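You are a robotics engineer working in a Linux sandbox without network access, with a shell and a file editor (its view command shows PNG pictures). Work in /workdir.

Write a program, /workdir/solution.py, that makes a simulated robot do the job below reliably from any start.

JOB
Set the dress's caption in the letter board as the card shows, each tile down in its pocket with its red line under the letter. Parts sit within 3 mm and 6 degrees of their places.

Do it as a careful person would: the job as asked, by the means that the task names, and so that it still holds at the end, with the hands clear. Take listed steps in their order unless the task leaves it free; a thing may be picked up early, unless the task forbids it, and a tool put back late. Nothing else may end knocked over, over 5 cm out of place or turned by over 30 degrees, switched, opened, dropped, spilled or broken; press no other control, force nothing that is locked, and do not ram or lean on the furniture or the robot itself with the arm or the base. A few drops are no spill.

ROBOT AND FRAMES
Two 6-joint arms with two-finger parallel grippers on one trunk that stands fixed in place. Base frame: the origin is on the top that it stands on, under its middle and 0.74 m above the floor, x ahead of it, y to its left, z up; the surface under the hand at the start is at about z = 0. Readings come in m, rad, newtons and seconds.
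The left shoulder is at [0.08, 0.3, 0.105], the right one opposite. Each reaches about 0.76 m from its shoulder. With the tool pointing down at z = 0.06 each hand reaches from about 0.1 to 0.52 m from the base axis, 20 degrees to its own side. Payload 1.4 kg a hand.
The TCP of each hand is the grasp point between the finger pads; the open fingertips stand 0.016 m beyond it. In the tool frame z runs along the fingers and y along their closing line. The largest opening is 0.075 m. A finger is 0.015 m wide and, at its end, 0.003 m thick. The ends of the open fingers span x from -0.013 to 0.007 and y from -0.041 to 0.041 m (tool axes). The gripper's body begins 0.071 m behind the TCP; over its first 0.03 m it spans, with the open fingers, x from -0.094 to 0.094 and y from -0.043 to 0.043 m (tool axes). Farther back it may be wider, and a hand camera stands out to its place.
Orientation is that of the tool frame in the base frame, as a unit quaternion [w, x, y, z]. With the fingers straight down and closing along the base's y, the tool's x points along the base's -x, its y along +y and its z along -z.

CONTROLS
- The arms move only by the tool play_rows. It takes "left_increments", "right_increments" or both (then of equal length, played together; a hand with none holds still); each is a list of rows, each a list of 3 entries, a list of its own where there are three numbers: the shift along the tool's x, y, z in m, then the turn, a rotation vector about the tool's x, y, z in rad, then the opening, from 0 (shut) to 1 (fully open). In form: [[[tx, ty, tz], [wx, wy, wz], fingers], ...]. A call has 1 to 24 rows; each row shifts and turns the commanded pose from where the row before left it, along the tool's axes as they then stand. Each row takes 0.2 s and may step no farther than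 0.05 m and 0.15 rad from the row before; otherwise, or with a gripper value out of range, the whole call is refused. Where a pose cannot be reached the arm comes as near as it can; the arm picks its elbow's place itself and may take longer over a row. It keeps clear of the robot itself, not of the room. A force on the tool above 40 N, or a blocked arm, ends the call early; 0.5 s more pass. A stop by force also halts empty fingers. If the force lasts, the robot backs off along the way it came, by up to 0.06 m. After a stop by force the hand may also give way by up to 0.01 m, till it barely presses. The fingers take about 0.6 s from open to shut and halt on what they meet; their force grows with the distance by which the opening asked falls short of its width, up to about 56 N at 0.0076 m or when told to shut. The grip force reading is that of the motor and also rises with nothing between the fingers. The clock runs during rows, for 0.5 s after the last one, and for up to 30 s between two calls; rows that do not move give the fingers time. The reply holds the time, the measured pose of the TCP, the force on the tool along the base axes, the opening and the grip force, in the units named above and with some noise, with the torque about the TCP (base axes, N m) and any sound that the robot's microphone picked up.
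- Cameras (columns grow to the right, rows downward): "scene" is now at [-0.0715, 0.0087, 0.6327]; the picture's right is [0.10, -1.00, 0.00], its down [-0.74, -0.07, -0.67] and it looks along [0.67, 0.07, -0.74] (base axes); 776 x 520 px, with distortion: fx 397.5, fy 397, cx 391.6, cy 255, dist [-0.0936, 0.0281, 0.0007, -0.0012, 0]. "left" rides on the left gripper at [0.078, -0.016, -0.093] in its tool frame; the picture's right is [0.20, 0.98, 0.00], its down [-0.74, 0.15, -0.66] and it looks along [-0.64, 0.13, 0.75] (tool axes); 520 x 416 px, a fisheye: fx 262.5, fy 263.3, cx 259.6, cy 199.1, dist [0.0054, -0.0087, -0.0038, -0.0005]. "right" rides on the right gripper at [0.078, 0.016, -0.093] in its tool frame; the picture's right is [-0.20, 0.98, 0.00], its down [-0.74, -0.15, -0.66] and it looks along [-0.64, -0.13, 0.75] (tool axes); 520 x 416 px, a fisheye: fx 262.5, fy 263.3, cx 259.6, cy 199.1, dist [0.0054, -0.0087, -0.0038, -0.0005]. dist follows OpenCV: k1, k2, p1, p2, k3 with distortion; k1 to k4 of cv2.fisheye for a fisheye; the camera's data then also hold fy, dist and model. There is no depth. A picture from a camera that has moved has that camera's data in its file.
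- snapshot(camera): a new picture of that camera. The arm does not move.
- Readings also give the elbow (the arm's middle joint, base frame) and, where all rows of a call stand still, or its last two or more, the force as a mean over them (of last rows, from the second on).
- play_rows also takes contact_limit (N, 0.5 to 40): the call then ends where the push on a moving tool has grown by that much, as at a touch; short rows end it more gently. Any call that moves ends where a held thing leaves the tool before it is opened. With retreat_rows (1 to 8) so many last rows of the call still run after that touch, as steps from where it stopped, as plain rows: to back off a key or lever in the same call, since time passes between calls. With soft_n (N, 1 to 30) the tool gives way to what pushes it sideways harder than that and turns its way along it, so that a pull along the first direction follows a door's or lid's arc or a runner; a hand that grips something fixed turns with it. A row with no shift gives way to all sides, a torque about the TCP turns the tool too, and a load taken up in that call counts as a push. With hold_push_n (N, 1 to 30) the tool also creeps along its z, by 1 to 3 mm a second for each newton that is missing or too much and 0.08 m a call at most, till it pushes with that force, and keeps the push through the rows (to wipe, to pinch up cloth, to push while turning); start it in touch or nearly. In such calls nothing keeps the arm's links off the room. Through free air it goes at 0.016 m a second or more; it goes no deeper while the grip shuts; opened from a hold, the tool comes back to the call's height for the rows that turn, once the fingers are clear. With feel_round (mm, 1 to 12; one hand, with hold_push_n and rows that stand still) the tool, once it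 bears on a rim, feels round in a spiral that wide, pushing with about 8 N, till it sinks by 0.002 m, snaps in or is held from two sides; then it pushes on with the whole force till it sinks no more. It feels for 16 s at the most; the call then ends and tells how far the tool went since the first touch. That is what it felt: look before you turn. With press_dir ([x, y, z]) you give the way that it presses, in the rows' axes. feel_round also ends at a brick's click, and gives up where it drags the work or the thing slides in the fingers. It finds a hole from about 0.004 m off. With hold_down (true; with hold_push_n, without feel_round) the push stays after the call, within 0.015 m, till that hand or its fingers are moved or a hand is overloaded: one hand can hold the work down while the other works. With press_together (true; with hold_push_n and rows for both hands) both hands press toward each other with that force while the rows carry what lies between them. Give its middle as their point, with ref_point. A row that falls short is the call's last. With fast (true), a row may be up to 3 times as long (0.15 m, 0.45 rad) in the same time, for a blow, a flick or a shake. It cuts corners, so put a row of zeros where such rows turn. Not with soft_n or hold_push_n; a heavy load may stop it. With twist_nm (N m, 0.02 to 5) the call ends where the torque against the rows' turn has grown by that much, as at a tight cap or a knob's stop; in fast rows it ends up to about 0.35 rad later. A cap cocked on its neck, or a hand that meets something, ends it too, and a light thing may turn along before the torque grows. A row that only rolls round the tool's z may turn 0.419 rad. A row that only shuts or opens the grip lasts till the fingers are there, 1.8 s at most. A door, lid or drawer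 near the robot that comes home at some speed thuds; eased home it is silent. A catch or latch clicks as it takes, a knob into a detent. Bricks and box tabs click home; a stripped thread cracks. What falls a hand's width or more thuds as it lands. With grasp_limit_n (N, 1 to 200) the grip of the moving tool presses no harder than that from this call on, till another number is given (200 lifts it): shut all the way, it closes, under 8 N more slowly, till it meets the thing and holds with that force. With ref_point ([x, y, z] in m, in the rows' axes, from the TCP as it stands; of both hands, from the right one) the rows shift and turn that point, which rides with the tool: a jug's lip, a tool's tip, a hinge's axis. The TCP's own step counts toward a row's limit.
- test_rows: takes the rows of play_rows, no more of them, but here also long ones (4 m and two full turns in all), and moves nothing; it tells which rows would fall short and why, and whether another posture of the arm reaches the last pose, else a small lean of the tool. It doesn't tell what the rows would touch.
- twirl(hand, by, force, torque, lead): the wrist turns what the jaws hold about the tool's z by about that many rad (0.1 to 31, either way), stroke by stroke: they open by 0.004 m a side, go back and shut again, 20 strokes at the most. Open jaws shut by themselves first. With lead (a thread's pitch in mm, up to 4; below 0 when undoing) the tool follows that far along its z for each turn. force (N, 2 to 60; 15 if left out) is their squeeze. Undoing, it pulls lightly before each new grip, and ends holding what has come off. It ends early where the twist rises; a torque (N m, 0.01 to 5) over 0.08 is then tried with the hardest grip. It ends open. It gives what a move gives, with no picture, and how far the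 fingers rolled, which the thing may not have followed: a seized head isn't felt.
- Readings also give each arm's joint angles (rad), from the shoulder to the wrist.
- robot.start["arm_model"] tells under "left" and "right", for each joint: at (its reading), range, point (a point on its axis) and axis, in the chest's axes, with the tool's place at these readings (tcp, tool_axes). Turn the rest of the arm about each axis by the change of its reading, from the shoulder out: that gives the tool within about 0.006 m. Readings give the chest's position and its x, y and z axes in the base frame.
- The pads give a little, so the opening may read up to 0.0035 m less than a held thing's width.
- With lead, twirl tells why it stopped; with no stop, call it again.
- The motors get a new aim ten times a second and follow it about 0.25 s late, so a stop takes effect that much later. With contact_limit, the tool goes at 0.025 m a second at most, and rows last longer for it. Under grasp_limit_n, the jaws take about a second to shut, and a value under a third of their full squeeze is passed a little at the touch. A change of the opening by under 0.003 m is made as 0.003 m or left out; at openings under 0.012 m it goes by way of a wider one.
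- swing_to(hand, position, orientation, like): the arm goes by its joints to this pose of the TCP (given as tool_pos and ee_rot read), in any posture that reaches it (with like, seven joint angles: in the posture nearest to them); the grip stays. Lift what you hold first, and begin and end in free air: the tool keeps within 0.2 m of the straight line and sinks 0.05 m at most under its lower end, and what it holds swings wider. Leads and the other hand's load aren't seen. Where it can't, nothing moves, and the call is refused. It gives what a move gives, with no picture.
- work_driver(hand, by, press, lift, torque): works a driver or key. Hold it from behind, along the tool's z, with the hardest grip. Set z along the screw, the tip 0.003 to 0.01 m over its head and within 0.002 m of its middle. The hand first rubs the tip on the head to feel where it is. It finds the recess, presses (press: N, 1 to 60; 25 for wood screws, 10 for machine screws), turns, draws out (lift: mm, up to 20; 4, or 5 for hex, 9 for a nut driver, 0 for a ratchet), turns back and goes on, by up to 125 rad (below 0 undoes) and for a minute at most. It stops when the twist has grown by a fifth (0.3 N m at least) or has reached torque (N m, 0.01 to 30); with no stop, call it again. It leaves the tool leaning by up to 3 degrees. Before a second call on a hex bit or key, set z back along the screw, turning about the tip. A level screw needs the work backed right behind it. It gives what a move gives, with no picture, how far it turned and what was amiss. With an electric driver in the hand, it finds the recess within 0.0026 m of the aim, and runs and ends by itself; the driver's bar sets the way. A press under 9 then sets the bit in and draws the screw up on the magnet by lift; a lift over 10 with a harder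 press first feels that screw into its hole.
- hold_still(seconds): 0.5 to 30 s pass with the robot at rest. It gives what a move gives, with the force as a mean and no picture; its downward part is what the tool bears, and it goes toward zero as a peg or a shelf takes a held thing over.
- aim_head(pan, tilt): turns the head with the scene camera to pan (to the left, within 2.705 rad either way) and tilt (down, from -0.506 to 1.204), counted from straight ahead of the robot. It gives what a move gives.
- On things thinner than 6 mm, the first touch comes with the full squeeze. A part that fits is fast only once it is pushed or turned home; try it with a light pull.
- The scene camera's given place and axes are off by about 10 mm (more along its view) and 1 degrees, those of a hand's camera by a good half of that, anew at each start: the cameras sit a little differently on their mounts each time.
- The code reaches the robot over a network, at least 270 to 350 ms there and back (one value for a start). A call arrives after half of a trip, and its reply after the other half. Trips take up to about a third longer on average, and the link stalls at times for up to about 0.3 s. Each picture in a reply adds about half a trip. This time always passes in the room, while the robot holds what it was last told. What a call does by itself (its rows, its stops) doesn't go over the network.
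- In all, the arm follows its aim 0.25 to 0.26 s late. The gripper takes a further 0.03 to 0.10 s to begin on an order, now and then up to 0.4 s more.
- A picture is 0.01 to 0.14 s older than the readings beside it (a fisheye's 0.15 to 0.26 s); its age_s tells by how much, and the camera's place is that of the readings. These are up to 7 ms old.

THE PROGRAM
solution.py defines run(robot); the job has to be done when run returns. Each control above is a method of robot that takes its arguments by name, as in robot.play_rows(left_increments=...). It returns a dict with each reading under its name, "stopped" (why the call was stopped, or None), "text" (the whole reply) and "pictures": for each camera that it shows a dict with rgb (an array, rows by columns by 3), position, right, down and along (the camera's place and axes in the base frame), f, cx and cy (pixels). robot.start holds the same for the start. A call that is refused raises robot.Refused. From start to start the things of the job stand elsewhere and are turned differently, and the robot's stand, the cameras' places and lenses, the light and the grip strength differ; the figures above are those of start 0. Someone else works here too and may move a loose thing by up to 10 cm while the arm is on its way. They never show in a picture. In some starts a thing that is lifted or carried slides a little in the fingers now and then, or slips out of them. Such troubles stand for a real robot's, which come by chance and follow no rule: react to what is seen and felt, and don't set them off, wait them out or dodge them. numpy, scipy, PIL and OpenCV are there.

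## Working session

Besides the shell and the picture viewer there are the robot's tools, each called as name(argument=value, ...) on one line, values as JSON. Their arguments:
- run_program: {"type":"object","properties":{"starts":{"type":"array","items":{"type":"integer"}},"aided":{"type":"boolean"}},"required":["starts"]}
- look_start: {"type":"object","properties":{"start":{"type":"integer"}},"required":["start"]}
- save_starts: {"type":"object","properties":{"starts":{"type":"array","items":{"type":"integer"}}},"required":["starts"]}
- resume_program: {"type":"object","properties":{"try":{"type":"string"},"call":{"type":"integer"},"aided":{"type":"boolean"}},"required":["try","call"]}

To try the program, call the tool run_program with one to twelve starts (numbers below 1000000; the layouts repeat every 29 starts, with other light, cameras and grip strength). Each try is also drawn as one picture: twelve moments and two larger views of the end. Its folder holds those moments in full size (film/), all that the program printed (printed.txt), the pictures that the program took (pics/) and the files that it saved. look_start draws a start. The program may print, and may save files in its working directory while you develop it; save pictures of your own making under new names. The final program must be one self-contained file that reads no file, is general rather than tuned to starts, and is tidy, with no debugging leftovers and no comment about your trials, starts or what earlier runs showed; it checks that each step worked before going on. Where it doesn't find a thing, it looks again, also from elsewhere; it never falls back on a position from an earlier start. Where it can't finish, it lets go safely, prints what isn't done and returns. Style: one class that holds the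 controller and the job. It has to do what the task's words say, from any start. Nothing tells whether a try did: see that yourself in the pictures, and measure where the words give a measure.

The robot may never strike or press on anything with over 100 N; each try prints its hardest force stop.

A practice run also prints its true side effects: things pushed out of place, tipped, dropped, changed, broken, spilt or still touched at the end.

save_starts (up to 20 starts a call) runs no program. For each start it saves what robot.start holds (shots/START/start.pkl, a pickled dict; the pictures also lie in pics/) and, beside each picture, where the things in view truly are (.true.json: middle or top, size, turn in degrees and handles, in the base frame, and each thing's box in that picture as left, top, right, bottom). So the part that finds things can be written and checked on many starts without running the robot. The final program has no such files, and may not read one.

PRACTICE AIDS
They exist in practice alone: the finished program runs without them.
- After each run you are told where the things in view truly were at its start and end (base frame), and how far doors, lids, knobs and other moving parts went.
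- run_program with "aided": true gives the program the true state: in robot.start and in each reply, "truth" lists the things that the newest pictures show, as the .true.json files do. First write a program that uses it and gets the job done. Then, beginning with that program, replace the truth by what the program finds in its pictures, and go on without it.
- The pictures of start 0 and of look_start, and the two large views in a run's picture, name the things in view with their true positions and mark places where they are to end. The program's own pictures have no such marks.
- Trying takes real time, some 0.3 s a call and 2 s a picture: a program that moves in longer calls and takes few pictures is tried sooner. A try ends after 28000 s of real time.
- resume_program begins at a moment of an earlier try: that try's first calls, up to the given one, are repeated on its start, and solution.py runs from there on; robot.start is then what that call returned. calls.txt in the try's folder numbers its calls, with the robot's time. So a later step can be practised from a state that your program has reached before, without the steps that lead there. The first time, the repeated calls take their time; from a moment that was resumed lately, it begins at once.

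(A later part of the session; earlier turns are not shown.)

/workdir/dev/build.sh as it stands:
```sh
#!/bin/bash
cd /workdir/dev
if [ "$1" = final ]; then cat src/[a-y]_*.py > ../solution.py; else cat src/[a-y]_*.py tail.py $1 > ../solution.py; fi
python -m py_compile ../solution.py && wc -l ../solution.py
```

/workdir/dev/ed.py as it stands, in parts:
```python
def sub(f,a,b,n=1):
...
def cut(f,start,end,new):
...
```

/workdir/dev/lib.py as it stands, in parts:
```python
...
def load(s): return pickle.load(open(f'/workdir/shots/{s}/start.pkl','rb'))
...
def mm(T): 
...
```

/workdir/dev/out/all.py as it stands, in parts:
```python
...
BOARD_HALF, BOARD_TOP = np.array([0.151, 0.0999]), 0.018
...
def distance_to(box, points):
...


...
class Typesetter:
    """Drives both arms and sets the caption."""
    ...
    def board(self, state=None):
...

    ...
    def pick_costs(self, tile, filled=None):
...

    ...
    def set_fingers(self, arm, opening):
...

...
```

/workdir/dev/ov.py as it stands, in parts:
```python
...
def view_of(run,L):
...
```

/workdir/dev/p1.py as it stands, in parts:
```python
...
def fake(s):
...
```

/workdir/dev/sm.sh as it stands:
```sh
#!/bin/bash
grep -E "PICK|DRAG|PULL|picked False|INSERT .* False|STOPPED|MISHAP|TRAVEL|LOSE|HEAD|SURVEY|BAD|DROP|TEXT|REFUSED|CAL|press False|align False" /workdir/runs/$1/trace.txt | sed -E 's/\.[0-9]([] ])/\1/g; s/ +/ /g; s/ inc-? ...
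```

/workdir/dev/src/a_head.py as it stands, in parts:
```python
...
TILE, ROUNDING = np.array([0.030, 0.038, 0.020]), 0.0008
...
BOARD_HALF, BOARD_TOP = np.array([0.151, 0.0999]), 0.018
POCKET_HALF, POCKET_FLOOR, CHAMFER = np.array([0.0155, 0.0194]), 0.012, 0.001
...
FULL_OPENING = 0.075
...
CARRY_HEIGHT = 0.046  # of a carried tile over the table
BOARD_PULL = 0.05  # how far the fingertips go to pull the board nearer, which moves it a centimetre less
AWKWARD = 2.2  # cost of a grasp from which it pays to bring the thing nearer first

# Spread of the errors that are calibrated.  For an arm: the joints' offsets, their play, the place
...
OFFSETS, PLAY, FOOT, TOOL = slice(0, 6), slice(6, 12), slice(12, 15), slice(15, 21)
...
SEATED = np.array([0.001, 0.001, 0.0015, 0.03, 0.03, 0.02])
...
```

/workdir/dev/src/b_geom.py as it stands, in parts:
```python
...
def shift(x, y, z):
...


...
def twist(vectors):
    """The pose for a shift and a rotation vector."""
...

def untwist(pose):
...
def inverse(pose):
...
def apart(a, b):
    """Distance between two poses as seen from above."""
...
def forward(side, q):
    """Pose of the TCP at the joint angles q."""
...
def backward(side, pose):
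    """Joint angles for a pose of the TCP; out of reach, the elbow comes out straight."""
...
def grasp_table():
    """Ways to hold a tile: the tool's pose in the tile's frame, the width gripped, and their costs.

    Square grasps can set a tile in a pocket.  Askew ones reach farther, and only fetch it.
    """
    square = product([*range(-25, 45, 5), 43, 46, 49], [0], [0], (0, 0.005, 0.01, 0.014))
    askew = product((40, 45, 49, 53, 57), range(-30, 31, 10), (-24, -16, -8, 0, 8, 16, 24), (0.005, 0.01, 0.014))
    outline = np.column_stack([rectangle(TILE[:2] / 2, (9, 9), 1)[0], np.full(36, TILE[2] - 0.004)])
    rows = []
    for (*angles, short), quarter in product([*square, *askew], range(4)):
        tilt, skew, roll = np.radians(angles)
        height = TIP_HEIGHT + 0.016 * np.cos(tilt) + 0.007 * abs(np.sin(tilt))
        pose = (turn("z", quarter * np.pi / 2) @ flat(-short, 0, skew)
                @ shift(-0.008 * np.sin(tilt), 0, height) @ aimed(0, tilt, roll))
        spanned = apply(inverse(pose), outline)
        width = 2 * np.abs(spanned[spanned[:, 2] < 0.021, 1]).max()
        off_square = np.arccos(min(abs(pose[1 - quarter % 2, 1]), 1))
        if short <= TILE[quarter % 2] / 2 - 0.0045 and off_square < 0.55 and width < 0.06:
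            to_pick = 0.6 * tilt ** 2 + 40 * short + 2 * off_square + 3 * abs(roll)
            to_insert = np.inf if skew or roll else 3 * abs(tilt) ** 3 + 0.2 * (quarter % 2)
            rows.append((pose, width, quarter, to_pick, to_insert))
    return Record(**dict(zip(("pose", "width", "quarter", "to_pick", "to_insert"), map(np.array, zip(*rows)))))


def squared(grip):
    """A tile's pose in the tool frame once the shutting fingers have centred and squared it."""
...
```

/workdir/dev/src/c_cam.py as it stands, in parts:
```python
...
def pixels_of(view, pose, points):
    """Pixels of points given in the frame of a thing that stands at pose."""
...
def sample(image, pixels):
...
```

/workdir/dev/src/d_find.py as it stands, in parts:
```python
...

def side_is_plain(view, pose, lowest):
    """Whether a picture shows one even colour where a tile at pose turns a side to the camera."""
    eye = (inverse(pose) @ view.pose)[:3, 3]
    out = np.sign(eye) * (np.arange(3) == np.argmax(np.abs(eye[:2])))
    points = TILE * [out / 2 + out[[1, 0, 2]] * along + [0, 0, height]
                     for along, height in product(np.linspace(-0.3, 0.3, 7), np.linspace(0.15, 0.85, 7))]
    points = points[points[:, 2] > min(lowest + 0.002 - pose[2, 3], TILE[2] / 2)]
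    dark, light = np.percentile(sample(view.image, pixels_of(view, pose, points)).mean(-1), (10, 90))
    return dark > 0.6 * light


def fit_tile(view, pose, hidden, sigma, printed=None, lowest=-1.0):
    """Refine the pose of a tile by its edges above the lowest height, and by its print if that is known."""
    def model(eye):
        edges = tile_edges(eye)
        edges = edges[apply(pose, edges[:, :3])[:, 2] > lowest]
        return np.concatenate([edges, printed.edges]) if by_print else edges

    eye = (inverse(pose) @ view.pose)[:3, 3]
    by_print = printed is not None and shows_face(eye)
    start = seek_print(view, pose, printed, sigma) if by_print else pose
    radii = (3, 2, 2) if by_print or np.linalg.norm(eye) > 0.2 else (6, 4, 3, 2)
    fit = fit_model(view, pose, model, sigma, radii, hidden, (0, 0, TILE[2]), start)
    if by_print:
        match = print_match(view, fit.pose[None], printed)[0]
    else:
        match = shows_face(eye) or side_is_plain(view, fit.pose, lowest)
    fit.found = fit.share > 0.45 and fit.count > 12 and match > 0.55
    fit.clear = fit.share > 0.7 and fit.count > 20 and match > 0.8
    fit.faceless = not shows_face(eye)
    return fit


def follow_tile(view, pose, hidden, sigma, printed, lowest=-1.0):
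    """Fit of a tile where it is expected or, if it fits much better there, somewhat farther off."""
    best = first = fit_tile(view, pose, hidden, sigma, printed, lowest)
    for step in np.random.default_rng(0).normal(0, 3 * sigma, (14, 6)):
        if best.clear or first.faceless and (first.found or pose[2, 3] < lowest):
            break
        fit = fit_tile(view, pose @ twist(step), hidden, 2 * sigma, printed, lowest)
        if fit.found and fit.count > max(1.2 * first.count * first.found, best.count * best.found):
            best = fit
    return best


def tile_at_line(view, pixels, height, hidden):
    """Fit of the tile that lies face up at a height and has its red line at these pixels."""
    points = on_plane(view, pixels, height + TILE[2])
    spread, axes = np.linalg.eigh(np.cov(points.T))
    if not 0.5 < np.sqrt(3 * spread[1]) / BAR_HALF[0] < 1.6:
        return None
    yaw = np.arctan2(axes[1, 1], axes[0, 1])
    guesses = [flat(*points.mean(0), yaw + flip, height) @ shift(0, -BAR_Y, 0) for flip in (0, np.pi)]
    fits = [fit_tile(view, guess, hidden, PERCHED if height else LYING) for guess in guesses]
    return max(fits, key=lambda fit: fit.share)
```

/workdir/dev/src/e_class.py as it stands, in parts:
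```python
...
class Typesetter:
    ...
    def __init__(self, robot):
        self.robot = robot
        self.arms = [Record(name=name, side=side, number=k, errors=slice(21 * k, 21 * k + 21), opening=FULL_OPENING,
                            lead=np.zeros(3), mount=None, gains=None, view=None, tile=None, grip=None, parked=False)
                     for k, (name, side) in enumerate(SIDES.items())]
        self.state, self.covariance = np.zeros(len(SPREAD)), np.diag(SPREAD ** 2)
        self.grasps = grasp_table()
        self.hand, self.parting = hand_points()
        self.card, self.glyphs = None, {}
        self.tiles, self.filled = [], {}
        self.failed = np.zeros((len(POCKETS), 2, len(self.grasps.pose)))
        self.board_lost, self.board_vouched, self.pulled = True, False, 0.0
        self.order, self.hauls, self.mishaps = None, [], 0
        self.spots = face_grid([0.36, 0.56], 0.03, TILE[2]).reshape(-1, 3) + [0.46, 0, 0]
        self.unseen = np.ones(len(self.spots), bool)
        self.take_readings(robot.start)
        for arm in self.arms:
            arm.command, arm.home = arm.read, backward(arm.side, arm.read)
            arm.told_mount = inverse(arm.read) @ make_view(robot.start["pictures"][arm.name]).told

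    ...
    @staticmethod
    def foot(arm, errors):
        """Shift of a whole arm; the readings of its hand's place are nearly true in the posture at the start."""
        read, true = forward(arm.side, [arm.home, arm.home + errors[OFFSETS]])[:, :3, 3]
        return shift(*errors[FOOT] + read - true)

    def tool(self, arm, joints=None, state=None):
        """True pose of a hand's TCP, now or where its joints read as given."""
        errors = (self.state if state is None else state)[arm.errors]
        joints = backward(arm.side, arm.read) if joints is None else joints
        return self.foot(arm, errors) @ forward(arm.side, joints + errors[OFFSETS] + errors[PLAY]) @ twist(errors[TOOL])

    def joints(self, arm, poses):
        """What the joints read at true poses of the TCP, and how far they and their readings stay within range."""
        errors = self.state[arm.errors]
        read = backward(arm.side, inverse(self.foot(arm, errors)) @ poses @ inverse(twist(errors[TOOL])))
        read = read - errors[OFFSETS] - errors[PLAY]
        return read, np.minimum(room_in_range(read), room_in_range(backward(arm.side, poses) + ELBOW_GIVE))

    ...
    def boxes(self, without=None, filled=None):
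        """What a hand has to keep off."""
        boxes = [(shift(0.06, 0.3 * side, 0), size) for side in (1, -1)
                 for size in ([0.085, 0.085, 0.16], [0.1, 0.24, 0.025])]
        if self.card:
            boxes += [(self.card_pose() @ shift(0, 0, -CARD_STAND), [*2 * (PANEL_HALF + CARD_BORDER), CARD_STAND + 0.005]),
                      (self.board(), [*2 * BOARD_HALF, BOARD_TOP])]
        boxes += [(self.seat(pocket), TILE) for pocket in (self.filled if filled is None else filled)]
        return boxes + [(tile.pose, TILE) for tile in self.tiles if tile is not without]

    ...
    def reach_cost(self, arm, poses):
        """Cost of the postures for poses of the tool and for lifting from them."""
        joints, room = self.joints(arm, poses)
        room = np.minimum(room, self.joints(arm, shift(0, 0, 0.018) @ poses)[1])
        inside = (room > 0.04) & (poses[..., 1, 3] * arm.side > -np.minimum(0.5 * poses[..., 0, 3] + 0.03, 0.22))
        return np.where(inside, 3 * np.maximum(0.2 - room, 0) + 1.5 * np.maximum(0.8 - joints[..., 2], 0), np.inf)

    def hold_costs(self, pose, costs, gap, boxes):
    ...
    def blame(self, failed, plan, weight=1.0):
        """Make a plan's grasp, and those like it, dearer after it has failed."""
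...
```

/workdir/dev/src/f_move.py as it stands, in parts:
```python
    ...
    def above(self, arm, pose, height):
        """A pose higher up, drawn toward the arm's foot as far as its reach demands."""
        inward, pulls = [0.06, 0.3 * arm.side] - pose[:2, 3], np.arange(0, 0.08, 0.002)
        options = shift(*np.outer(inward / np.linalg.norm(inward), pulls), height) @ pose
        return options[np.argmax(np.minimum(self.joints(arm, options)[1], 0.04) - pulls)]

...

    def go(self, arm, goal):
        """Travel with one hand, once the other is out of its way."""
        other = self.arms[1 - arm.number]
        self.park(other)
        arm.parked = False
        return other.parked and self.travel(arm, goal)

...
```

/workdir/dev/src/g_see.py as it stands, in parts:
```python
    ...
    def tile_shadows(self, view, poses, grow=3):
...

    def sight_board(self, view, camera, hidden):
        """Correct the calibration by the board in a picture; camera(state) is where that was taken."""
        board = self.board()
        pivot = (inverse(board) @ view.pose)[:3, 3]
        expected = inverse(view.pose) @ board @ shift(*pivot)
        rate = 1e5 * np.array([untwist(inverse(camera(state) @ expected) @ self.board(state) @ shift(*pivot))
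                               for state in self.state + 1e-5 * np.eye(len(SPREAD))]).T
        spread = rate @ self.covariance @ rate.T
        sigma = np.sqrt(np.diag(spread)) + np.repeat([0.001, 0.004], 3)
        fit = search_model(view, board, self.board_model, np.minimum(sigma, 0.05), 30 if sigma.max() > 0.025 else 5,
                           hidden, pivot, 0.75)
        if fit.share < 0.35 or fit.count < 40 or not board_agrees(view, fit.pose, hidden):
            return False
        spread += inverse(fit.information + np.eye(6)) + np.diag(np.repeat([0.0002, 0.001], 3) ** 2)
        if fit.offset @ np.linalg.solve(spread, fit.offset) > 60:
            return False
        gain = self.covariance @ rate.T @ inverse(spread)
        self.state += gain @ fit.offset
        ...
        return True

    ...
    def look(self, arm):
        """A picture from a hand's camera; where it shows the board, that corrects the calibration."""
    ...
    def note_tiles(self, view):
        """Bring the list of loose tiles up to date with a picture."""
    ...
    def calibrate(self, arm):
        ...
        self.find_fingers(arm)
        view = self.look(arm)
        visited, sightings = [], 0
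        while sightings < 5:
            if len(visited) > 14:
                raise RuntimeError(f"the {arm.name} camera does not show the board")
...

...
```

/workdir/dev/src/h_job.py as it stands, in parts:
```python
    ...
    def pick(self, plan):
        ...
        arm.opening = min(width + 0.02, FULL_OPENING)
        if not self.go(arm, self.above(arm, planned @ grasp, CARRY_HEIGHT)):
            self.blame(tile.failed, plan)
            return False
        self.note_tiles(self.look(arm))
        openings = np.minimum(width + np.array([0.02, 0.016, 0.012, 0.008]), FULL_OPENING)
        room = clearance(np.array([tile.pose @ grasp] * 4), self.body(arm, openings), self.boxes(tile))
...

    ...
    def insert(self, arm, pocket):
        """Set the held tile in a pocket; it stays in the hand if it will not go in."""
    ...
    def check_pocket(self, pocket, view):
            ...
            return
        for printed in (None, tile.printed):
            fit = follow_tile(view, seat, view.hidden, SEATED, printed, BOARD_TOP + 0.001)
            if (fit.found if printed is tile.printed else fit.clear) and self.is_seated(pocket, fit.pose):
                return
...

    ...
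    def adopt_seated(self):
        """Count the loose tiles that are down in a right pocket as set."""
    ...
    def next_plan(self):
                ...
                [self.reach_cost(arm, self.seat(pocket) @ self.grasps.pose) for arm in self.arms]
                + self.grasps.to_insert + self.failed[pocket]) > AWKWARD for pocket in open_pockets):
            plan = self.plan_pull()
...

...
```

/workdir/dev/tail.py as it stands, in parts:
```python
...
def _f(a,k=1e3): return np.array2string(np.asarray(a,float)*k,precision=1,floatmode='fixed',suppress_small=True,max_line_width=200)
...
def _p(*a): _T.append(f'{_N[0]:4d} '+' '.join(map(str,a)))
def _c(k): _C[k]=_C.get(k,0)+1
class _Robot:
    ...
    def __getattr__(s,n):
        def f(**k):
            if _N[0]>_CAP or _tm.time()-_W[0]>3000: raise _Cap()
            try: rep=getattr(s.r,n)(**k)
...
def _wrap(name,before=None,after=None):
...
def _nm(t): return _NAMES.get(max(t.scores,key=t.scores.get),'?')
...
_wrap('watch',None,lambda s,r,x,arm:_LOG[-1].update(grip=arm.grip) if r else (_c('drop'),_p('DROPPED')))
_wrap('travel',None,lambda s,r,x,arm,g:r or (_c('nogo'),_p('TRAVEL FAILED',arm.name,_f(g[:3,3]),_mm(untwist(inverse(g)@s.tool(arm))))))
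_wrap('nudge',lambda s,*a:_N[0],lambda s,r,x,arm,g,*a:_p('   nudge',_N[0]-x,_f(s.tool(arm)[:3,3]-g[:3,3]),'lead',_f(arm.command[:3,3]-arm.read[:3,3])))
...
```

View /workdir/dev/out/a.png

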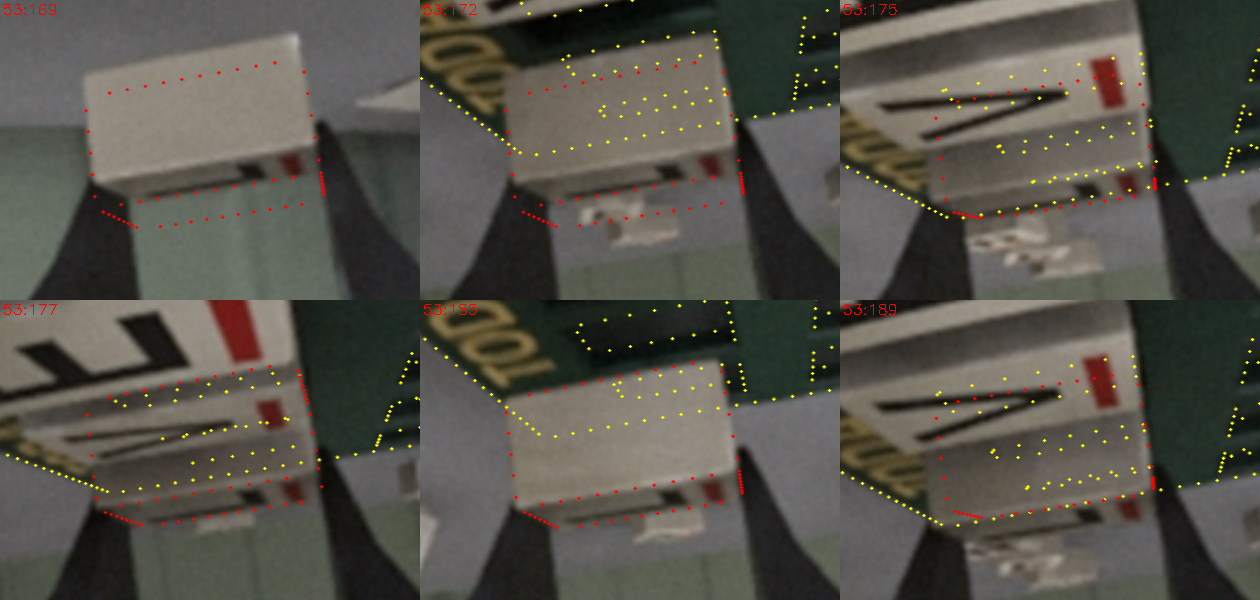

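```bash
cd /workdir/dev; python - <<'E'
import re,glob,numpy as np
R=[]
for f in glob.glob('/workdir/runs/02[0-3]_*/trace.txt'):
    for l in open(f):
        m=re.match(r'\s*(\d+)\s+look . board True\s+([\d.]+) (\d+) \[(.*)\]',l)
        if m and int(m[1])>60:
            o=np.array(m[4].split(),float); R.append((f.split('/')[-2][4:],int(m[1]),float(m[2]),int(m[3]),np.linalg.norm(o[:3]).round(1),np.linalg.norm(o[3:]).round(1)))
a=np.array([r[2:] for r in R]); print(len(a))
for lo,hi in ((.35,.42),(.42,.5),(.5,.6),(.6,.75),(.75,1.1)):
    s=a[(a[:,0]>=lo)&(a[:,0]<hi)]; print(lo,len(s),np.percentile(s[:,2],(50,90,99,100)).round(1),np.percentile(s[:,3],(50,90,99,100)).round(1))
print([tuple(map(lambda x:x if isinstance(x,str) else float(x),r)) for r in R if r[4]>6 and r[2]<.65])
E
awk '$1>=545 && $1<=640' ../runs/023_start54/trace.txt | grep -vE "nudge|offset" | sed -E 's/ +/ /g' | cut -c1-130 | head -70
```

```text
2686
0.35 31 [ 2.8  4.6 13.9 15.3] [0.4 0.9 1.2 1.2]
0.42 75 [1.7 5.  7.2 7.9] [0.4 0.7 1.  1.1]
0.5 143 [1.4 3.4 6.3 7.7] [0.3 0.6 1.  1. ]
0.6 598 [ 1.2  2.9  5.7 10.2] [0.3 0.5 0.8 1.1]
0.75 1839 [1.  2.2 3.8 8. ] [0.2 0.5 0.7 1.6]
[('start60', 127.0, 0.61, 89.0, 6.7, 0.4), ('start70', 120.0, 0.43, 71.0, 6.3, 0.5), ('start103', 102.0, 0.47, 52.0, 7.9, 0.3), ('start103', 148.0, 0.35, 87.0, 15.3, 1.2), ('start103', 158.0, 0.64, 129.0, 10.2, 0.7), ('start89', 140.0, 0.53, 79.0, 7.7, 0.9), ('start89', 145.0, 0.52, 104.0, 6.3, 0.5), ('start54', 105.0, 0.56, 100.0, 6.2, 0.1), ('start54', 135.0, 0.4, 53.0, 10.6, 1.2), ('start99', 181.0, 0.42, 62.0, 7.0, 0.8), ('start99', 355.0, 0.63, 87.0, 8.6, 0.7), ('start99', 461.0, 0.48, 86.0, 6.1, 0.5)]
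 546 look r board False None 
 546 tile clear 0.73 74 [-0.4 -0.2 -0.1 -0.0 -0.0 -0.0]
 548 look r board False None 
 548 tile clear 0.72 73 [ 0.4 -0.1 -0.2 -0.0 -0.0 0.3]
 551 look r board False None 
 551 tile clear 0.75 86 [-0.2 -0.2 0.3 0.1 0.9 -0.0]
 551 picked True 0.0372 [-0.6 -0.2 -0.0 0.1 0.9 -0.0]
 554 look r board True 0.75 126 [ 0.7 1.4 0.7 -0.1 -0.0 -0.0]
 554 tile clear 0.74 84 [-0.5 -0.1 0.2 0.0 0.0 -0.1]
 557 look r board True 0.76 103 [ 0.7 1.0 -0.3 -0.1 -0.4 -0.4]
 557 tile clear 0.75 85 [-0.2 -0.1 0.1 0.1 0.3 -0.0]
 559 look r board True 0.70 95 [-0.1 0.5 -0.1 -0.1 0.0 0.1]
 559 tile clear 0.75 86 [ 0.0 -0.1 0.0 0.1 -0.0 -0.0]
 559 align True
 561 look r board True 0.75 97 [ 0.3 0.0 -0.2 -0.1 0.0 -0.1]
 561 tile found 0.69 72 [ 0.2 -0.1 0.0 0.1 -0.2 -0.0]
 563 look r board True 0.75 91 [ 0.3 0.5 -0.3 -0.2 -0.3 -0.1]
 563 tile clear 0.76 76 [ 0.1 -0.2 -0.2 -0.0 -0.8 -0.0]
 563 press True
 566 look r board True 0.84 132 [ 0.5 -0.6 0.5 0.1 0.1 0.1]
 566 tile clear 0.87 52 [-0.5 -0.7 -0.1 0.0 -0.9 -0.2]
 566 CHECK 1 ok
 566 INSERT 1 True
 566 PICK £ [ 376.8 -358.0 -1.2] right q1 tilt-20 inc0 w30 -> 14 cost 1.2
 570 look r board False None 
 572 look r board False None 
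 572 tile clear 0.79 77 [ 0.4 -0.4 -0.4 0.0 0.0 0.6]
 574 look r board False None 
 574 tile clear 0.74 71 [-0.3 0.2 -0.3 0.0 0.0 -0.4]
 577 look r board False None 
 577 tile clear 0.89 87 [ 0.1 1.2 -0.5 1.9 0.1 -0.1]
 577 picked True 0.0294 [ 0.1 0.7 -1.0 1.7 0.1 -0.1]
 582 look r board True 0.83 100 [-1.0 -3.3 0.7 -0.4 0.1 0.4]
 582 tile clear 0.88 86 [-0.0 -0.5 -1.4 0.7 0.0 0.0]
 585 look r board True 0.82 110 [-0.1 -0.9 0.6 -0.1 0.0 0.1]
 585 tile clear 0.87 85 [-0.1 -0.0 -0.1 -0.0 0.0 0.0]
 585 align True
 587 look r board True 0.81 106 [-0.1 -0.8 0.3 0.1 0.0 0.0]
 587 tile clear 0.84 74 [-0.0 0.3 -0.2 0.6 0.0 -0.0]
 587 press True
 590 look r board True 0.95 117 [ 0.1 -0.2 -0.1 0.0 0.0 0.1]
 590 CHECK 14 skipped
 590 INSERT 14 True
 590 PICK D [386.1 191.7 -0.1] left q2 tilt-10 inc0 w38 -> 7 cost 0.1
 595 look l board True 0.84 86 [-1.5 0.1 -1.2 0.3 0.5 -0.2]
 597 look l board True 0.89 58 [ 0.1 -0.1 -1.0 0.1 0.1 -0.0]
 597 tile clear 0.88 98 [-0.0 -0.1 0.2 -0.0 0.0 -0.0]
 599 look l board True 0.94 48 [-0.3 -0.1 -0.5 0.0 0.1 0.0]
 599 tile clear 0.85 84 [ 0.3 0.2 0.3 -0.0 0.0 -0.0]
 602 look l board True 0.91 88 [-0.8 -0.4 -1.1 0.2 0.3 -0.2]
 602 tile clear 0.77 85 [-0.5 -0.4 -0.3 -0.0 1.2 -0.1]
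 602 picked True 0.0372 [-0.3 -0.4 -0.3 -0.0 1.1 -0.1]
 606 look l board True 0.80 76 [ 0.6 -1.0 3.8 -1.0 -0.4 0.2]
 606 tile clear 0.75 83 [ 0.3 -0.3 0.7 -0.1 -0.0 -0.1]
 609 look l board True 0.70 46 [ 1.3 1.5 0.7 -0.9 0.0 -0.1]
 609 tile clear 0.76 84 [ 0.1 -0.3 0.3 -0.0 -0.1 -0.1]
 611 look l board True 0.70 44 [ 1.3 1.8 0.4 -0.5 0.1 0.1]
 611 tile clear 0.77 85 [ 0.0 -0.3 0.0 -0.0 -0.1 -0.1]
 613 look l board True 0.82 53 [ 0.1 -0.5 0.7 -0.1 0.2 0.3]
 613 tile clear 0.75 83 [-0.0 -0.3 -0.1 -0.0 -0.0 -0.1]
 615 look l board True 0.73 49 [ 0.6 1.9 0.0 -0.6 0.1 -0.0]
 615 tile clear 0.75 83 [-0.0 -0.3 0.0 -0.0 0.1 -0.1]
 615 align True
 617 look l board True 0.74 48 [ 1.0 -0.1 0.4 -0.3 0.0 0.0]
 617 tile clear 0.72 70 [ 0.2 -0.3 0.1 -0.0 -0.4 -0.1]
 617 press True
 620 look l board True 0.90 80 [ 0.6 -0.6 1.6 -0.3 -0.0 0.0]
 620 tile clear 0.88 53 [-0.1 0.3 -0.1 0.3 0.2 -0.1]
 620 CHECK 7 ok
 620 INSERT 7 True
```

```bash
cd /workdir/dev; cp -r src src_ctx6; cat ed.py; cat > /tmp/e.py <<'E'
import sys; sys.path.insert(0,'/workdir/dev')
from ed import *
sub('b_geom.py','''    square = product([*range(-25, 45, 5), 43, 46, 49]''','''    square = product([*range(-40, 45, 5), 43, 46, 49]''')
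sub('b_geom.py','''            to_insert = np.inf if skew or roll else 3 * abs(tilt) ** 3 + 0.2 * (quarter % 2)
''','''            to_insert = np.inf if skew or roll else 3 * abs(tilt) ** 3 + (abs(tilt) > EDGE_ON) + 0.2 * (quarter % 2)
''')
sub('a_head.py','''AWKWARD = 2.2  # cost of a grasp from which it pays to bring the thing nearer first
''','''EDGE_ON = 0.65  # tilt of a hand from which its camera hardly sees the face of a held tile
AWKWARD, REMOTE = 2.2, 3.2  # costs from which it pays to bring a tile, or a pocket, nearer first
CRAMPED = 0.16  # distance from an arm's foot within which its hand may be barred
''')
sub('h_job.py','''self.failed[pocket]) > AWKWARD for''','''self.failed[pocket]) > REMOTE for''')
sub('e_class.py','''        return np.where(inside, 3 * np.maximum(0.2 - room, 0) + 1.5 * np.maximum(0.8 - joints[..., 2], 0), np.inf)
''','''        cramped = np.maximum(CRAMPED - apart(poses @ shift(0, 0, -0.1), arm.foot), 0)
        stretched = np.maximum(0.8 - joints[..., 2], 0)
        return np.where(inside, 3 * np.maximum(0.2 - room, 0) + 1.5 * stretched + 25 * cramped, np.inf)
''')
sub('e_class.py','''        self.arms = [Record(name=name, side=side, number=k, errors=slice(21 * k, 21 * k + 21), opening=FULL_OPENING,
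                            lead=np.zeros(3), mount=None, gains=None, view=None, tile=None, grip=None, parked=False)
''','''        self.arms = [Record(name=name, side=side, number=k, foot=shift(0.06, 0.3 * side, 0),
                            errors=slice(21 * k, 21 * k + 21), opening=FULL_OPENING, lead=np.zeros(3),
                            mount=None, gains=None, view=None, tile=None, grip=None, parked=False)
''')
sub('e_class.py','''    def foot(arm, errors):''','''    def displacement(arm, errors):''')
sub('e_class.py','''        return self.foot(arm, errors) @ forward(arm.side, joints + errors[OFFSETS] + errors[PLAY]) @ twist(errors[TOOL])''',
'''        joints = joints + errors[OFFSETS] + errors[PLAY]
        return self.displacement(arm, errors) @ forward(arm.side, joints) @ twist(errors[TOOL])''')
sub('e_class.py','inverse(self.foot(arm, errors))','inverse(self.displacement(arm, errors))')
sub('e_class.py','''        boxes = [(shift(0.06, 0.3 * side, 0), size) for side in (1, -1)
                 for size in ([0.085, 0.085, 0.16], [0.1, 0.24, 0.025])]
''','''        boxes = [(arm.foot, size) for arm in self.arms for size in ([0.085, 0.085, 0.16], [0.1, 0.24, 0.025])]
''')
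sub('f_move.py','''[0.06, 0.3 * arm.side] - pose[:2, 3], np''','''(arm.foot - pose)[:2, 3], np''')
sub('f_move.py','''    def go(self, arm, goal):''','''    def is_barred(self, arm, goal):
        """Whether the robot would hold a hand off a true pose, to keep it clear of the arm's foot."""
        if apart(goal, arm.foot) > CRAMPED + 0.04:
            return False
        way = forward(arm.side, np.linspace(backward(arm.side, arm.command), self.joints(arm, goal)[0], 6))
        steps = [untwist(step) for step in inverse(way[:-1]) @ way[1:]]
        rows = [[step[:3].tolist(), step[3:].tolist(), float(arm.opening / FULL_OPENING)] for step in steps]
        return "no clear posture" in self.robot.test_rows(**{arm.name + "_increments": rows})["text"]

    def go(self, arm, goal):''')
sub('h_job.py','''        if not self.go(arm, self.above(arm, planned @ grasp, CARRY_HEIGHT)):
            self.blame(tile.failed, plan)
            return False
        self.note_tiles(self.look(arm))
''','''        approach = self.above(arm, planned @ grasp, CARRY_HEIGHT)
        if self.is_barred(arm, planned @ grasp) or self.is_barred(arm, approach) or not self.go(arm, approach):
            self.blame(tile.failed, plan)
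            return False
        self.note_tiles(self.look(arm))
        self.adopt_seated()
''')
sub('g_see.py','''np.linalg.solve(spread, fit.offset) > 60:''','''np.linalg.solve(spread, fit.offset) > min(150 * fit.share ** 2, 60):''')
sub('g_see.py','''    def sight_board(self''','''    def tiles_before(self, view, pose):
        """Mask of the set tiles that stand between a camera and a tile at pose."""
        seats = map(self.seat, self.filled)
        return self.tile_shadows(view, [seat for seat in seats if apart(seat, view.pose) < apart(pose, view.pose) - 0.025])

    def sight_board(self''')
sub('h_job.py','''        view = self.look(arm)
        fit = follow_tile(view, self.tool(arm) @ squared(arm.grip), None, sigma, arm.tile.printed, BOARD_TOP + 0.001)
''','''        view = self.look(arm)
        pose = self.tool(arm) @ squared(arm.grip)
        fit = follow_tile(view, pose, self.tiles_before(view, pose), sigma, arm.tile.printed, BOARD_TOP + 0.001)
''')
sub('h_job.py','''        for printed in (None, tile.printed):
            fit = follow_tile(view, seat, view.hidden, SEATED, printed, BOARD_TOP + 0.001)
''','''        hidden = view.hidden | self.tiles_before(view, seat)
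        for printed in (None, tile.printed):
            fit = follow_tile(view, seat, hidden, SEATED, printed, BOARD_TOP + 0.001)
''')
sub('d_find.py','def side_is_plain(view, pose, lowest):','def side_is_plain(view, pose, hidden, lowest):')
sub('d_find.py','''    points = points[points[:, 2] > min(lowest + 0.002 - pose[2, 3], TILE[2] / 2)]
    dark, light = np.percentile(sample(view.image, pixels_of(view, pose, points)).mean(-1), (10, 90))
    return dark > 0.6 * light
''','''    pixels = pixels_of(view, pose, points[points[:, 2] > min(lowest + 0.002 - pose[2, 3], TILE[2] / 2)])
    levels = sample(view.image, pixels).mean(-1)[sample(hidden, pixels) == 0]
    return len(levels) == 0 or np.percentile(levels, 10) > 0.6 * np.percentile(levels, 90)
''')
sub('d_find.py','side_is_plain(view, fit.pose, lowest)','side_is_plain(view, fit.pose, hidden, lowest)')
sub('d_find.py','''    """Fit of a tile where it is expected or, if it fits much better there, somewhat farther off."""
    best = first = fit_tile(view, pose, hidden, sigma, printed, lowest)
    for step in np.random.default_rng(0).normal(0, 3 * sigma, (14, 6)):
        if best.clear or first.faceless and (first.found or pose[2, 3] < lowest):
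            break
        fit = fit_tile(view, pose @ twist(step), hidden, 2 * sigma, printed, lowest)
        if fit.found and fit.count > max(1.2 * first.count * first.found, best.count * best.found):
            best = fit
    return best
''','''    """Fit of a tile where it is expected or, if it fits much better there, somewhat farther off.

    A tile whose face does not show is sought farther off only when it is well above the others.
    """
    best = first = fit_tile(view, pose, hidden, sigma, printed, lowest)
    aloft = pose[2, 3] > POCKET_FLOOR + TILE[2] and lowest > 0
    for step in np.random.default_rng(0).normal(0, 3 * sigma, (14, 6)):
        if best.clear or first.faceless and not aloft:
            break
        fit = fit_tile(view, pose @ twist(step), hidden, 2 * sigma, printed, lowest)
        trusted = fit.clear and aloft if fit.faceless else fit.found
        if trusted and fit.count > max(1.2 * first.count * first.found, best.count * best.found):
            best = fit
    return best
''')
E
python /tmp/e.py; ./build.sh; grep -n "hidden" src/d_find.py src/c_cam.py | grep -i none
```

```text
def sub(f,a,b,n=1):
    f='/workdir/dev/src/'+f if '/' not in f else f
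    s=open(f).read(); assert s.count(a)>=1,(f,a); assert n==0 or s.count(a)==1,('many',f,a); open(f,'w').write(s.replace(a,b))
def cut(f,start,end,new):
    f='/workdir/dev/src/'+f if '/' not in f else f
    s=open(f).read(); i=s.index(start); j=s.index(end,i+1) if end else len(s); open(f,'w').write(s[:i]+new+s[j:])
1777 ../solution.py
src/d_find.py:30:    return best if best and best.share > 0.5 and board_agrees(view, best.pose, hidden) else None
src/d_find.py:153:def fit_tile(view, pose, hidden, sigma, printed=None, lowest=-1.0):
src/c_cam.py:209:    if hidden is not None:
src/c_cam.py:214:def fit_model(view, pose, model, sigma, radii, hidden=None, pivot=(0, 0, 0), start=None):
src/c_cam.py:240:def search_model(view, pose, model, sigma, tries, hidden=None, pivot=(0, 0, 0), enough=0.8):
```

```bash
cd /workdir/dev; cat > /tmp/e.py <<'E'
import sys; sys.path.insert(0,'/workdir/dev')
from ed import *
cut('d_find.py','def follow_tile(','def tile_at_line','''def follow_tile(view, pose, hidden, sigma, printed, lowest=-1.0):
    """Fit of a tile where it is expected or, if it fits much better there, somewhat farther off.

    Low among other things, a tile whose face does not show is too easily mistaken to be sought farther off.
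    """
    best = first = fit_tile(view, pose, hidden, sigma, printed, lowest)
    low = lowest > 0 and pose[2, 3] < POCKET_FLOOR + TILE[2]
    for step in np.random.default_rng(0).normal(0, 3 * sigma, (14, 6)):
        if best.clear or first.faceless and low:
            break
        fit = fit_tile(view, pose @ twist(step), hidden, 2 * sigma, printed, lowest)
        trusted = (fit.clear if first.faceless and first.found else fit.found) and not (fit.faceless and low)
        if trusted and fit.count > max(1.2 * first.count * first.found, best.count * best.found):
            best = fit
    return best


''')
sub('/workdir/dev/tail.py','_W[0]>3000','_W[0]>5400')
sub('/workdir/dev/tail.py',"_wrap('travel'","_wrap('is_barred',None,lambda s,r,x,arm,g:r and (_c('barred'),_p('BARRED')))\n_wrap('travel'")
E
python /tmp/e.py; sed -i 's/|REFUSED/|REFUSED|BARRED|SLIP/' sm.sh; ./build.sh
cat > r18.py <<'E'
from p1 import *
for s in (24,4,25,1,10,22):
    J=fake(s); G=J.grasps; tilt=(np.degrees(np.arccos(-G.pose[:,2,2]))*np.sign(-G.pose[:,2,0])).round().astype(int)
    for T in J.tiles:
        if min(apart(T.pose,a.foot) for a in J.arms)<.16:
            c=J.pick_costs(T).min(0); o=np.argsort(c)[:5]; print(s,mm(T.pose)[:2],[(int(G.quarter[k]),int(tilt[k]),round(float(c[k]),1)) for k in o])
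E
python r18.py | grep -v guess
python - <<'E'
import sys; sys.argv=['x']; import os; os.chdir('/workdir/dev')
exec(open('/workdir/dev/ov.py').read().split("if __name__")[0])
run='023_start53'; log=pickle.load(open(f'/workdir/runs/{run}/log.pkl','rb'))
for c in (169,172):
    L=min(log,key=lambda l:abs(l['call']-c)); v=view_of(run,L); P=L['fits'][-1]; across=np.abs((inverse(L['tool'])@P)[1,:3])>.7
    sigma = np.concatenate([np.where(across, 0.0005, 0.0015), np.where(across, 0.03, 0.007)])
    f=follow_tile(v,P,np.zeros(v.image.shape[:2],np.uint8),sigma,None,.019); print(c,P[2,3].round(3),f.share,f.count,f.clear,mm(inverse(P)@f.pose))
E
```

```text
1778 ../solution.py
24 [137. 228.] [(3, -35, 0.4), (3, -30, 0.4), (3, -40, 0.5), (3, -25, 0.6), (0, -40, 0.8)]
4 [ 141. -241.] [(0, -35, 0.2), (0, -40, 0.3), (0, -30, 0.3), (0, -40, 0.5), (0, -35, 0.5)]
4 [ 218. -309.] [(1, -5, 0.0), (2, 5, 0.0), (0, -5, 0.0), (0, -10, 0.0), (2, 10, 0.0)]
25 [157. 227.] [(1, -25, 0.1), (1, -30, 0.2), (1, -35, 0.2), (1, -20, 0.3), (1, -25, 0.3)]
25 [ 202. -322.] [(3, -10, 0.0), (3, -15, 0.0), (3, -20, 0.1), (3, -25, 0.1), (3, -30, 0.2)]
1 [ 179. -370.] [(2, -15, 0.0), (2, -20, 0.1), (2, -25, 0.1), (1, -30, 0.2), (2, -30, 0.2)]
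10 [188. 273.] [(2, -20, 0.1), (2, -25, 0.1), (1, -25, 0.1), (2, -15, 0.2), (1, -30, 0.2)]
22 [210. 326.] [(0, -10, 0.0), (1, -10, 0.0), (0, -5, 0.0), (1, -5, 0.0), (0, -15, 0.0)]
169 0.054 0.9285714285714286 52 True [ 0.5 -0.  -5.  -1.  -2.6  0.1]
172 0.04 0.875 49 True [ 1.4 -0.1 -4.6 -0.6 -2.1  0.4]
```

```bash
cd /workdir/dev; cat > x_drop.py <<'E'


# ======== practice-only: let the carried tile fall now and then, to try the recovery
import sys as _sys
_RND=np.random.default_rng(); _CARRIES=[0]; _DROPS=(3,7,11,15,19); _play=Typesetter.play
def _dplay(s,arm,way,*a,**k):
    if arm.tile and _sys._getframe(1).f_code.co_name=='travel':
        _CARRIES[0]+=1
        if _CARRIES[0] in _DROPS:
            P=s.tool(arm,np.array(way))@arm.grip; over=np.flatnonzero(distance_to((s.board(),[*2*BOARD_HALF+.02,1]),P[:,:3,3])<0)
            n=int(_RND.choice(over)) if len(over) and _RND.random()<.8 else int(_RND.integers(len(way)))
            if n>1: _play(s,arm,way[:n-1],*a,**k)
            arm.opening=arm.width+.012; _play(s,arm,list(way[max(n-1,0):n+1])+[way[n]],*a,**k); s.set_fingers(arm,0)
            _p('SLIP',_nm(arm.tile),_f(P[n,:3,3]),'board',_f((inverse(s.board())@P[n])[:2,3])); _c('slip'); return False
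    return _play(s,arm,way,*a,**k)
Typesetter.play=_dplay
E
echo "_CAP=200; _DROPS=(1,)" > cap.py; cat x_drop.py cap.py > /tmp/x.py; ./build.sh /tmp/x.py
```

```text
1795 ../solution.py
```

run_program(starts=[0])

```text
start 0: the program ran to its end; ended at 507 s after 201 calls; force stops 0; side effects: none; picture: runs/032_start0/film.png
truly, at the start (base frame, m): letter board middle [0.48, 0.0, 0.01], turned -90.0 degrees; letter tile middle [0.317, 0.064, 0.01], turned -92.0 degrees; letter tile middle [0.467, -0.334, 0.01], turned 106.0 degrees; letter tile middle [0.428, -0.226, 0.01], turned 10.0 degrees; letter tile middle [0.442, 0.334, 0.01], turned 153.0 degrees; letter tile middle [0.445, -0.398, 0.01], turned -42.0 degrees; letter tile middle [0.422, 0.428, 0.01], turned -55.0 degrees; letter tile middle [0.27, 0.154, 0.01], turned 35.0 degrees; letter tile middle [0.327, -0.011, 0.01], turned 143.0 degrees; letter tile middle [0.483, 0.266, 0.01], turned -24.0 degrees; letter tile middle [0.418, 0.202, 0.01], turned 124.0 degrees; letter tile middle [0.615, -0.286, 0.01], turned -35.0 degrees; letter tile middle [0.576, -0.375, 0.01], turned -124.0 degrees; letter tile middle [0.536, -0.278, 0.01], turned -11.0 degrees; letter tile middle [0.261, -0.254, 0.01], turned -78.0 degrees; letter tile middle [0.644, 0.111, 0.01], turned -12.0 degrees
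truly, at the end (base frame, m): letter board middle [0.48, 0.0, 0.01], turned -90.0 degrees; letter tile middle [0.358, 0.052, 0.019], turned -104.0 degrees; letter tile middle [0.467, -0.334, 0.01], turned 106.0 degrees; letter tile middle [0.428, -0.226, 0.01], turned 10.0 degrees; letter tile middle [0.445, 0.335, 0.01], turned 91.0 degrees; letter tile middle [0.445, -0.398, 0.01], turned -42.0 degrees; letter tile middle [0.422, 0.428, 0.01], turned -55.0 degrees; letter tile middle [0.27, 0.154, 0.01], turned 35.0 degrees; letter tile middle [0.327, -0.011, 0.01], turned 143.0 degrees; letter tile middle [0.483, 0.266, 0.01], turned -24.0 degrees; letter tile middle [0.418, 0.202, 0.01], turned 124.0 degrees; letter tile middle [0.615, -0.286, 0.01], turned -35.0 degrees; letter tile middle [0.576, -0.375, 0.01], turned -124.0 degrees; letter tile middle [0.536, -0.278, 0.01], turned -11.0 degrees; letter tile middle [0.261, -0.254, 0.01], turned -78.0 degrees; letter tile middle [0.644, 0.111, 0.01], turned -12.0 degrees
CAPPED
filled 0 calls 201 cpu 35 wall 379 {'head': 2, 'survey': 2, 'pick': 2, 'slip': 1, 'nogo': 1, 'lose': 1, 'drop': 1, 'notin': 1, 'nopick': 1, 'down': 1}
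```

```bash
cd /workdir/dev; ./sm.sh 032_start0 140; cat ov4.py | head -12; ls ../runs/032_start0 ../runs/032_start0/film
```

```text
 10 HEAD board [483 -17 -91] 17
 30 CAL left [ 0 0 -0 1 0 0] [ 0 -0 -0] [-0 -0 0 -7 3 1] tiles 8
 56 CAL right [-0 -0 0 -1 -0 -0] [-0 -1 -1] [-0 0 -0 5 0 -0] tiles 11
 101 SURVEY 45 17 of 17 V:0.99(320,61,-1) S:0.98(421,199,-0) U:0.97(645,106,-0) £:0.98(574,-379,-1) E:0.99(444,-400,1) E:0.98(467,-338,-1) 5
 101 PICK V [319 61 -1] left q1 tilt30 -> 3 cost 0.8
 114 SLIP V [405 19 43] board [-20 -77]
 114 TRAVEL FAILED left [528 -1 71] [113 19 -61 0 0 1]
 115 LOSE V [407 15 48]
 116 DROPPED
 116 INSERT 3 False
 167 SURVEY 51 16 of 17 £:0.98(574,-379,-1) E:0.99(444,-400,1) 5:0.98(257,-255,-2) S:0.99(415,200,-1) E:0.99(478,264,-1) D:0.98(273,154,-1) 
 167 PICK V [441 334 -1] left q2 tilt0 -> [445 335] cost 1.8
 173 picked False 0.0575 
 178 HEAD board [482 -1 -90] 17
 178 PICK V [442 334 -1] left q3 tilt0 -> [445 335] cost 1.8
 196 PICK V [444 334 -0] left q2 tilt-20 -> 3 cost 0.7
from ov import *
ims=[]
for a in sys.argv[1:]:
    s,c=a.split(':'); run=sorted(glob.glob(f'/workdir/runs/*_start{s}/log.pkl'))[-1].split('/')[-2]; log=pickle.load(open(f'/workdir/runs/{run}/log.pkl','rb'))
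    L=min(log,key=lambda l:abs(l['call']-int(c))); v=view_of(run,L); im=bgr(v.image,1,1); cv2.putText(im,a,(2,14),0,.5,(0,0,255)); ims.append(im)
grid(ims,3 if len(ims)!=4 else 2)
../runs/032_start0:
calls.txt
film
film.png
log.pkl
moves.pkl
pics
printed.txt
solution.py
trace.txt

../runs/032_start0/film:
00_0s.png
01_24s.png
02_58s.png
03_77s.png
04_106s.png
05_142s.png
06_183s.png
07_231s.png
08_293s.png
09_350s.png
10_446s.png
11_507s.png
```

View /workdir/runs/032_start0/film.png

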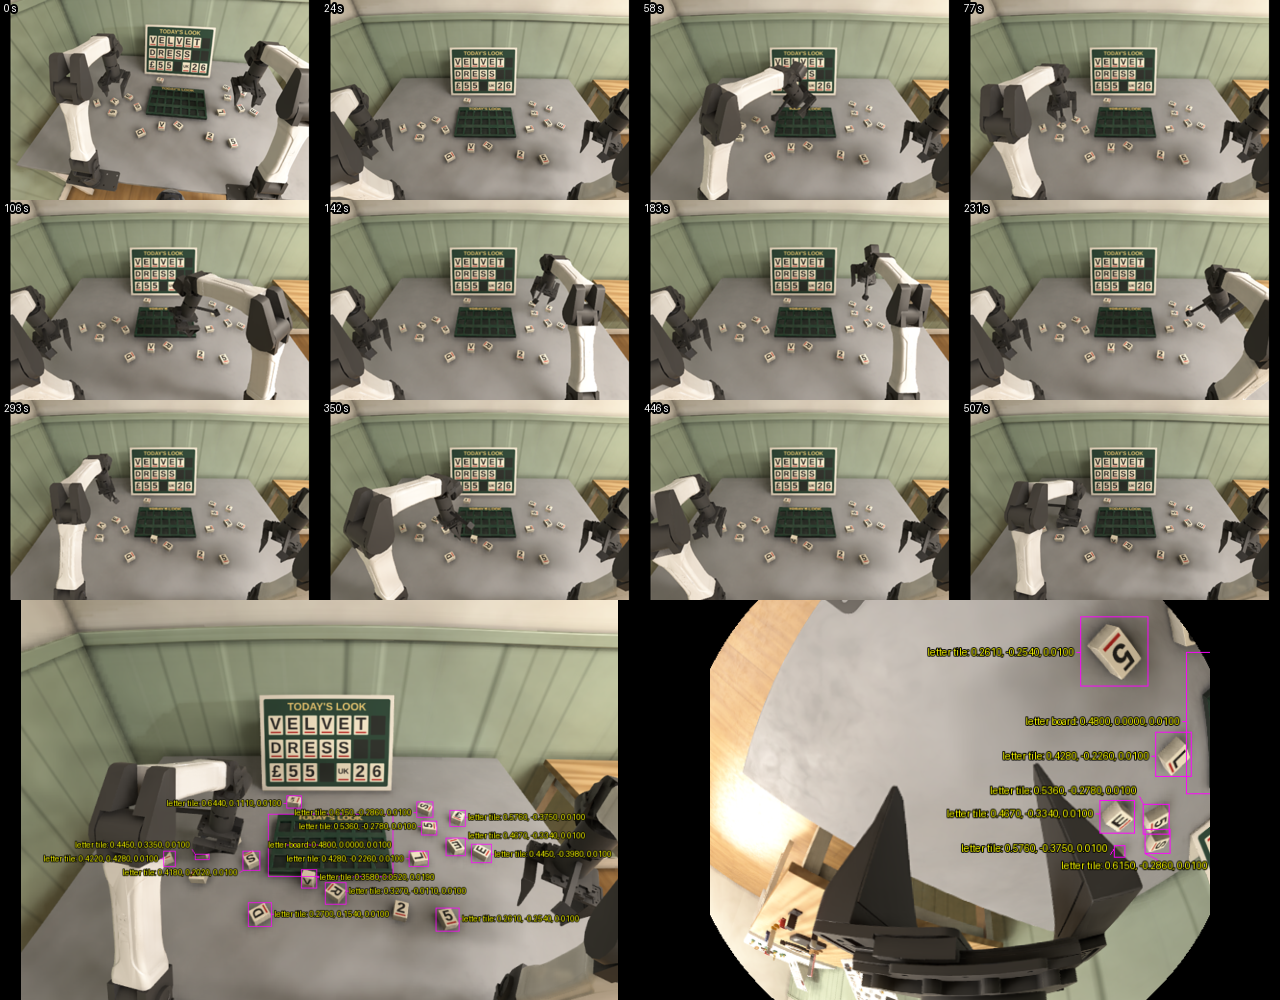

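```bash
cd /workdir/runs; n=0; for f in 01[2-9]_*/trace.txt 02[0-3]_*/trace.txt; do [ -f $f ] || continue; p=$(grep -c "picked True" $f); d=$(grep -c DROPPED $f); [ $p -gt 0 ] && echo -n "$(dirname $f | sed s/_start/:/)=$d/$p "; done; echo; grep -hB3 DROPPED 01[2-9]_*/trace.txt 02[0-3]_*/trace.txt | grep LOSE; grep -h "left the tool" 01[2-9]_*/trace.txt 02[0-3]_*/trace.txt | cut -c1-50
```

```text
012:1=0/25 015:30=0/19 016:33=0/21 016:37=0/25 016:38=0/20 016:41=0/21 016:45=0/19 016:48=0/23 017:29=0/19 017:31=0/21 017:32=0/21 017:34=0/15 017:35=0/29 017:36=0/22 017:39=0/20 017:40=0/25 017:42=1/22 017:43=0/27 017:44=0/20 017:46=0/20 020:70=0/2 021:47=0/24 021:49=0/24 021:60=0/23 021:62=0/21 021:63=0/26 021:70=0/21 021:74=0/22 021:77=0/22 022:106=0/24 022:99=0/22 023:103=0/20 023:50=0/19 023:51=1/22 023:52=1/22 023:53=0/6 023:54=0/24 023:55=0/21 023:56=0/21 023:57=0/23 023:89=0/18 
 324 LOSE 5 [ 208.7 -438.6   43.2]
 115 LOSE D [404.9 406.4  44.0]
 413 LOSE U [620.3 131.6  52.7]
 323 STOPPED stopped in row 1 (right hand): the he
 112 STOPPED stopped in row 4 (left hand): the hel
 410 STOPPED stopped in row 5 (left hand): the hel
 411 STOPPED stopped (left hand): the held thing l
```

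```bash
cd /workdir/dev; awk '$1>=116 && $1<=178' ../runs/032_start0/trace.txt | grep -vE "nudge|offset|False None" | sed -E 's/ +/ /g' | cut -c1-100; python ov4.py 0:116 0:173 0:120
```

```text
 116 look l board True 0.72 382 [-0.3 -0.1 0.1 -0.0 -0.0 -0.0]
 116 DROPPED
 116 INSERT 3 False
 119 look l board False None 
 123 look l board False None 
 127 look l board False None 
 131 look l board True 0.73 366 [ 1.3 -0.6 0.1 0.3 -0.0 -0.3]
 134 look l board False None 
 137 look l board False None 
 140 look l board False None 
 144 look l board True 0.83 154 [ 1.4 -1.0 -1.3 -0.4 -0.2 -0.1]
 148 look l board False None 
 154 look l board False None 
 157 look l board False None 
 160 look l board True 0.52 112 [ 3.4 4.0 -2.4 -0.4 -0.0 -0.2]
 167 look r board True 0.81 462 [-1.4 0.3 -1.8 -0.2 -0.4 -0.3]
 167 SURVEY 51 16 of 17 £:0.98(574,-379,-1) E:0.99(444,-400,1) 5:0.98(257,-255,-2) S:0.99(415,200,-1
 167 PICK V [441.1 334.7 -1.6] left q2 tilt0 inc0 w38 -> [445.0 335.0] cost 1.8
 173 look l board False LOST 0.54 132 [-2.3 -1.1 0.1 -0.8 0.1 -0.4]
 173 picked False 0.0575 
 178 HEAD board [482.3 -1.5 -90.2] 17
 178 PICK V [442.0 334.9 -1.5] left q3 tilt0 inc0 w30 -> [445.0 335.0] cost 1.8
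```

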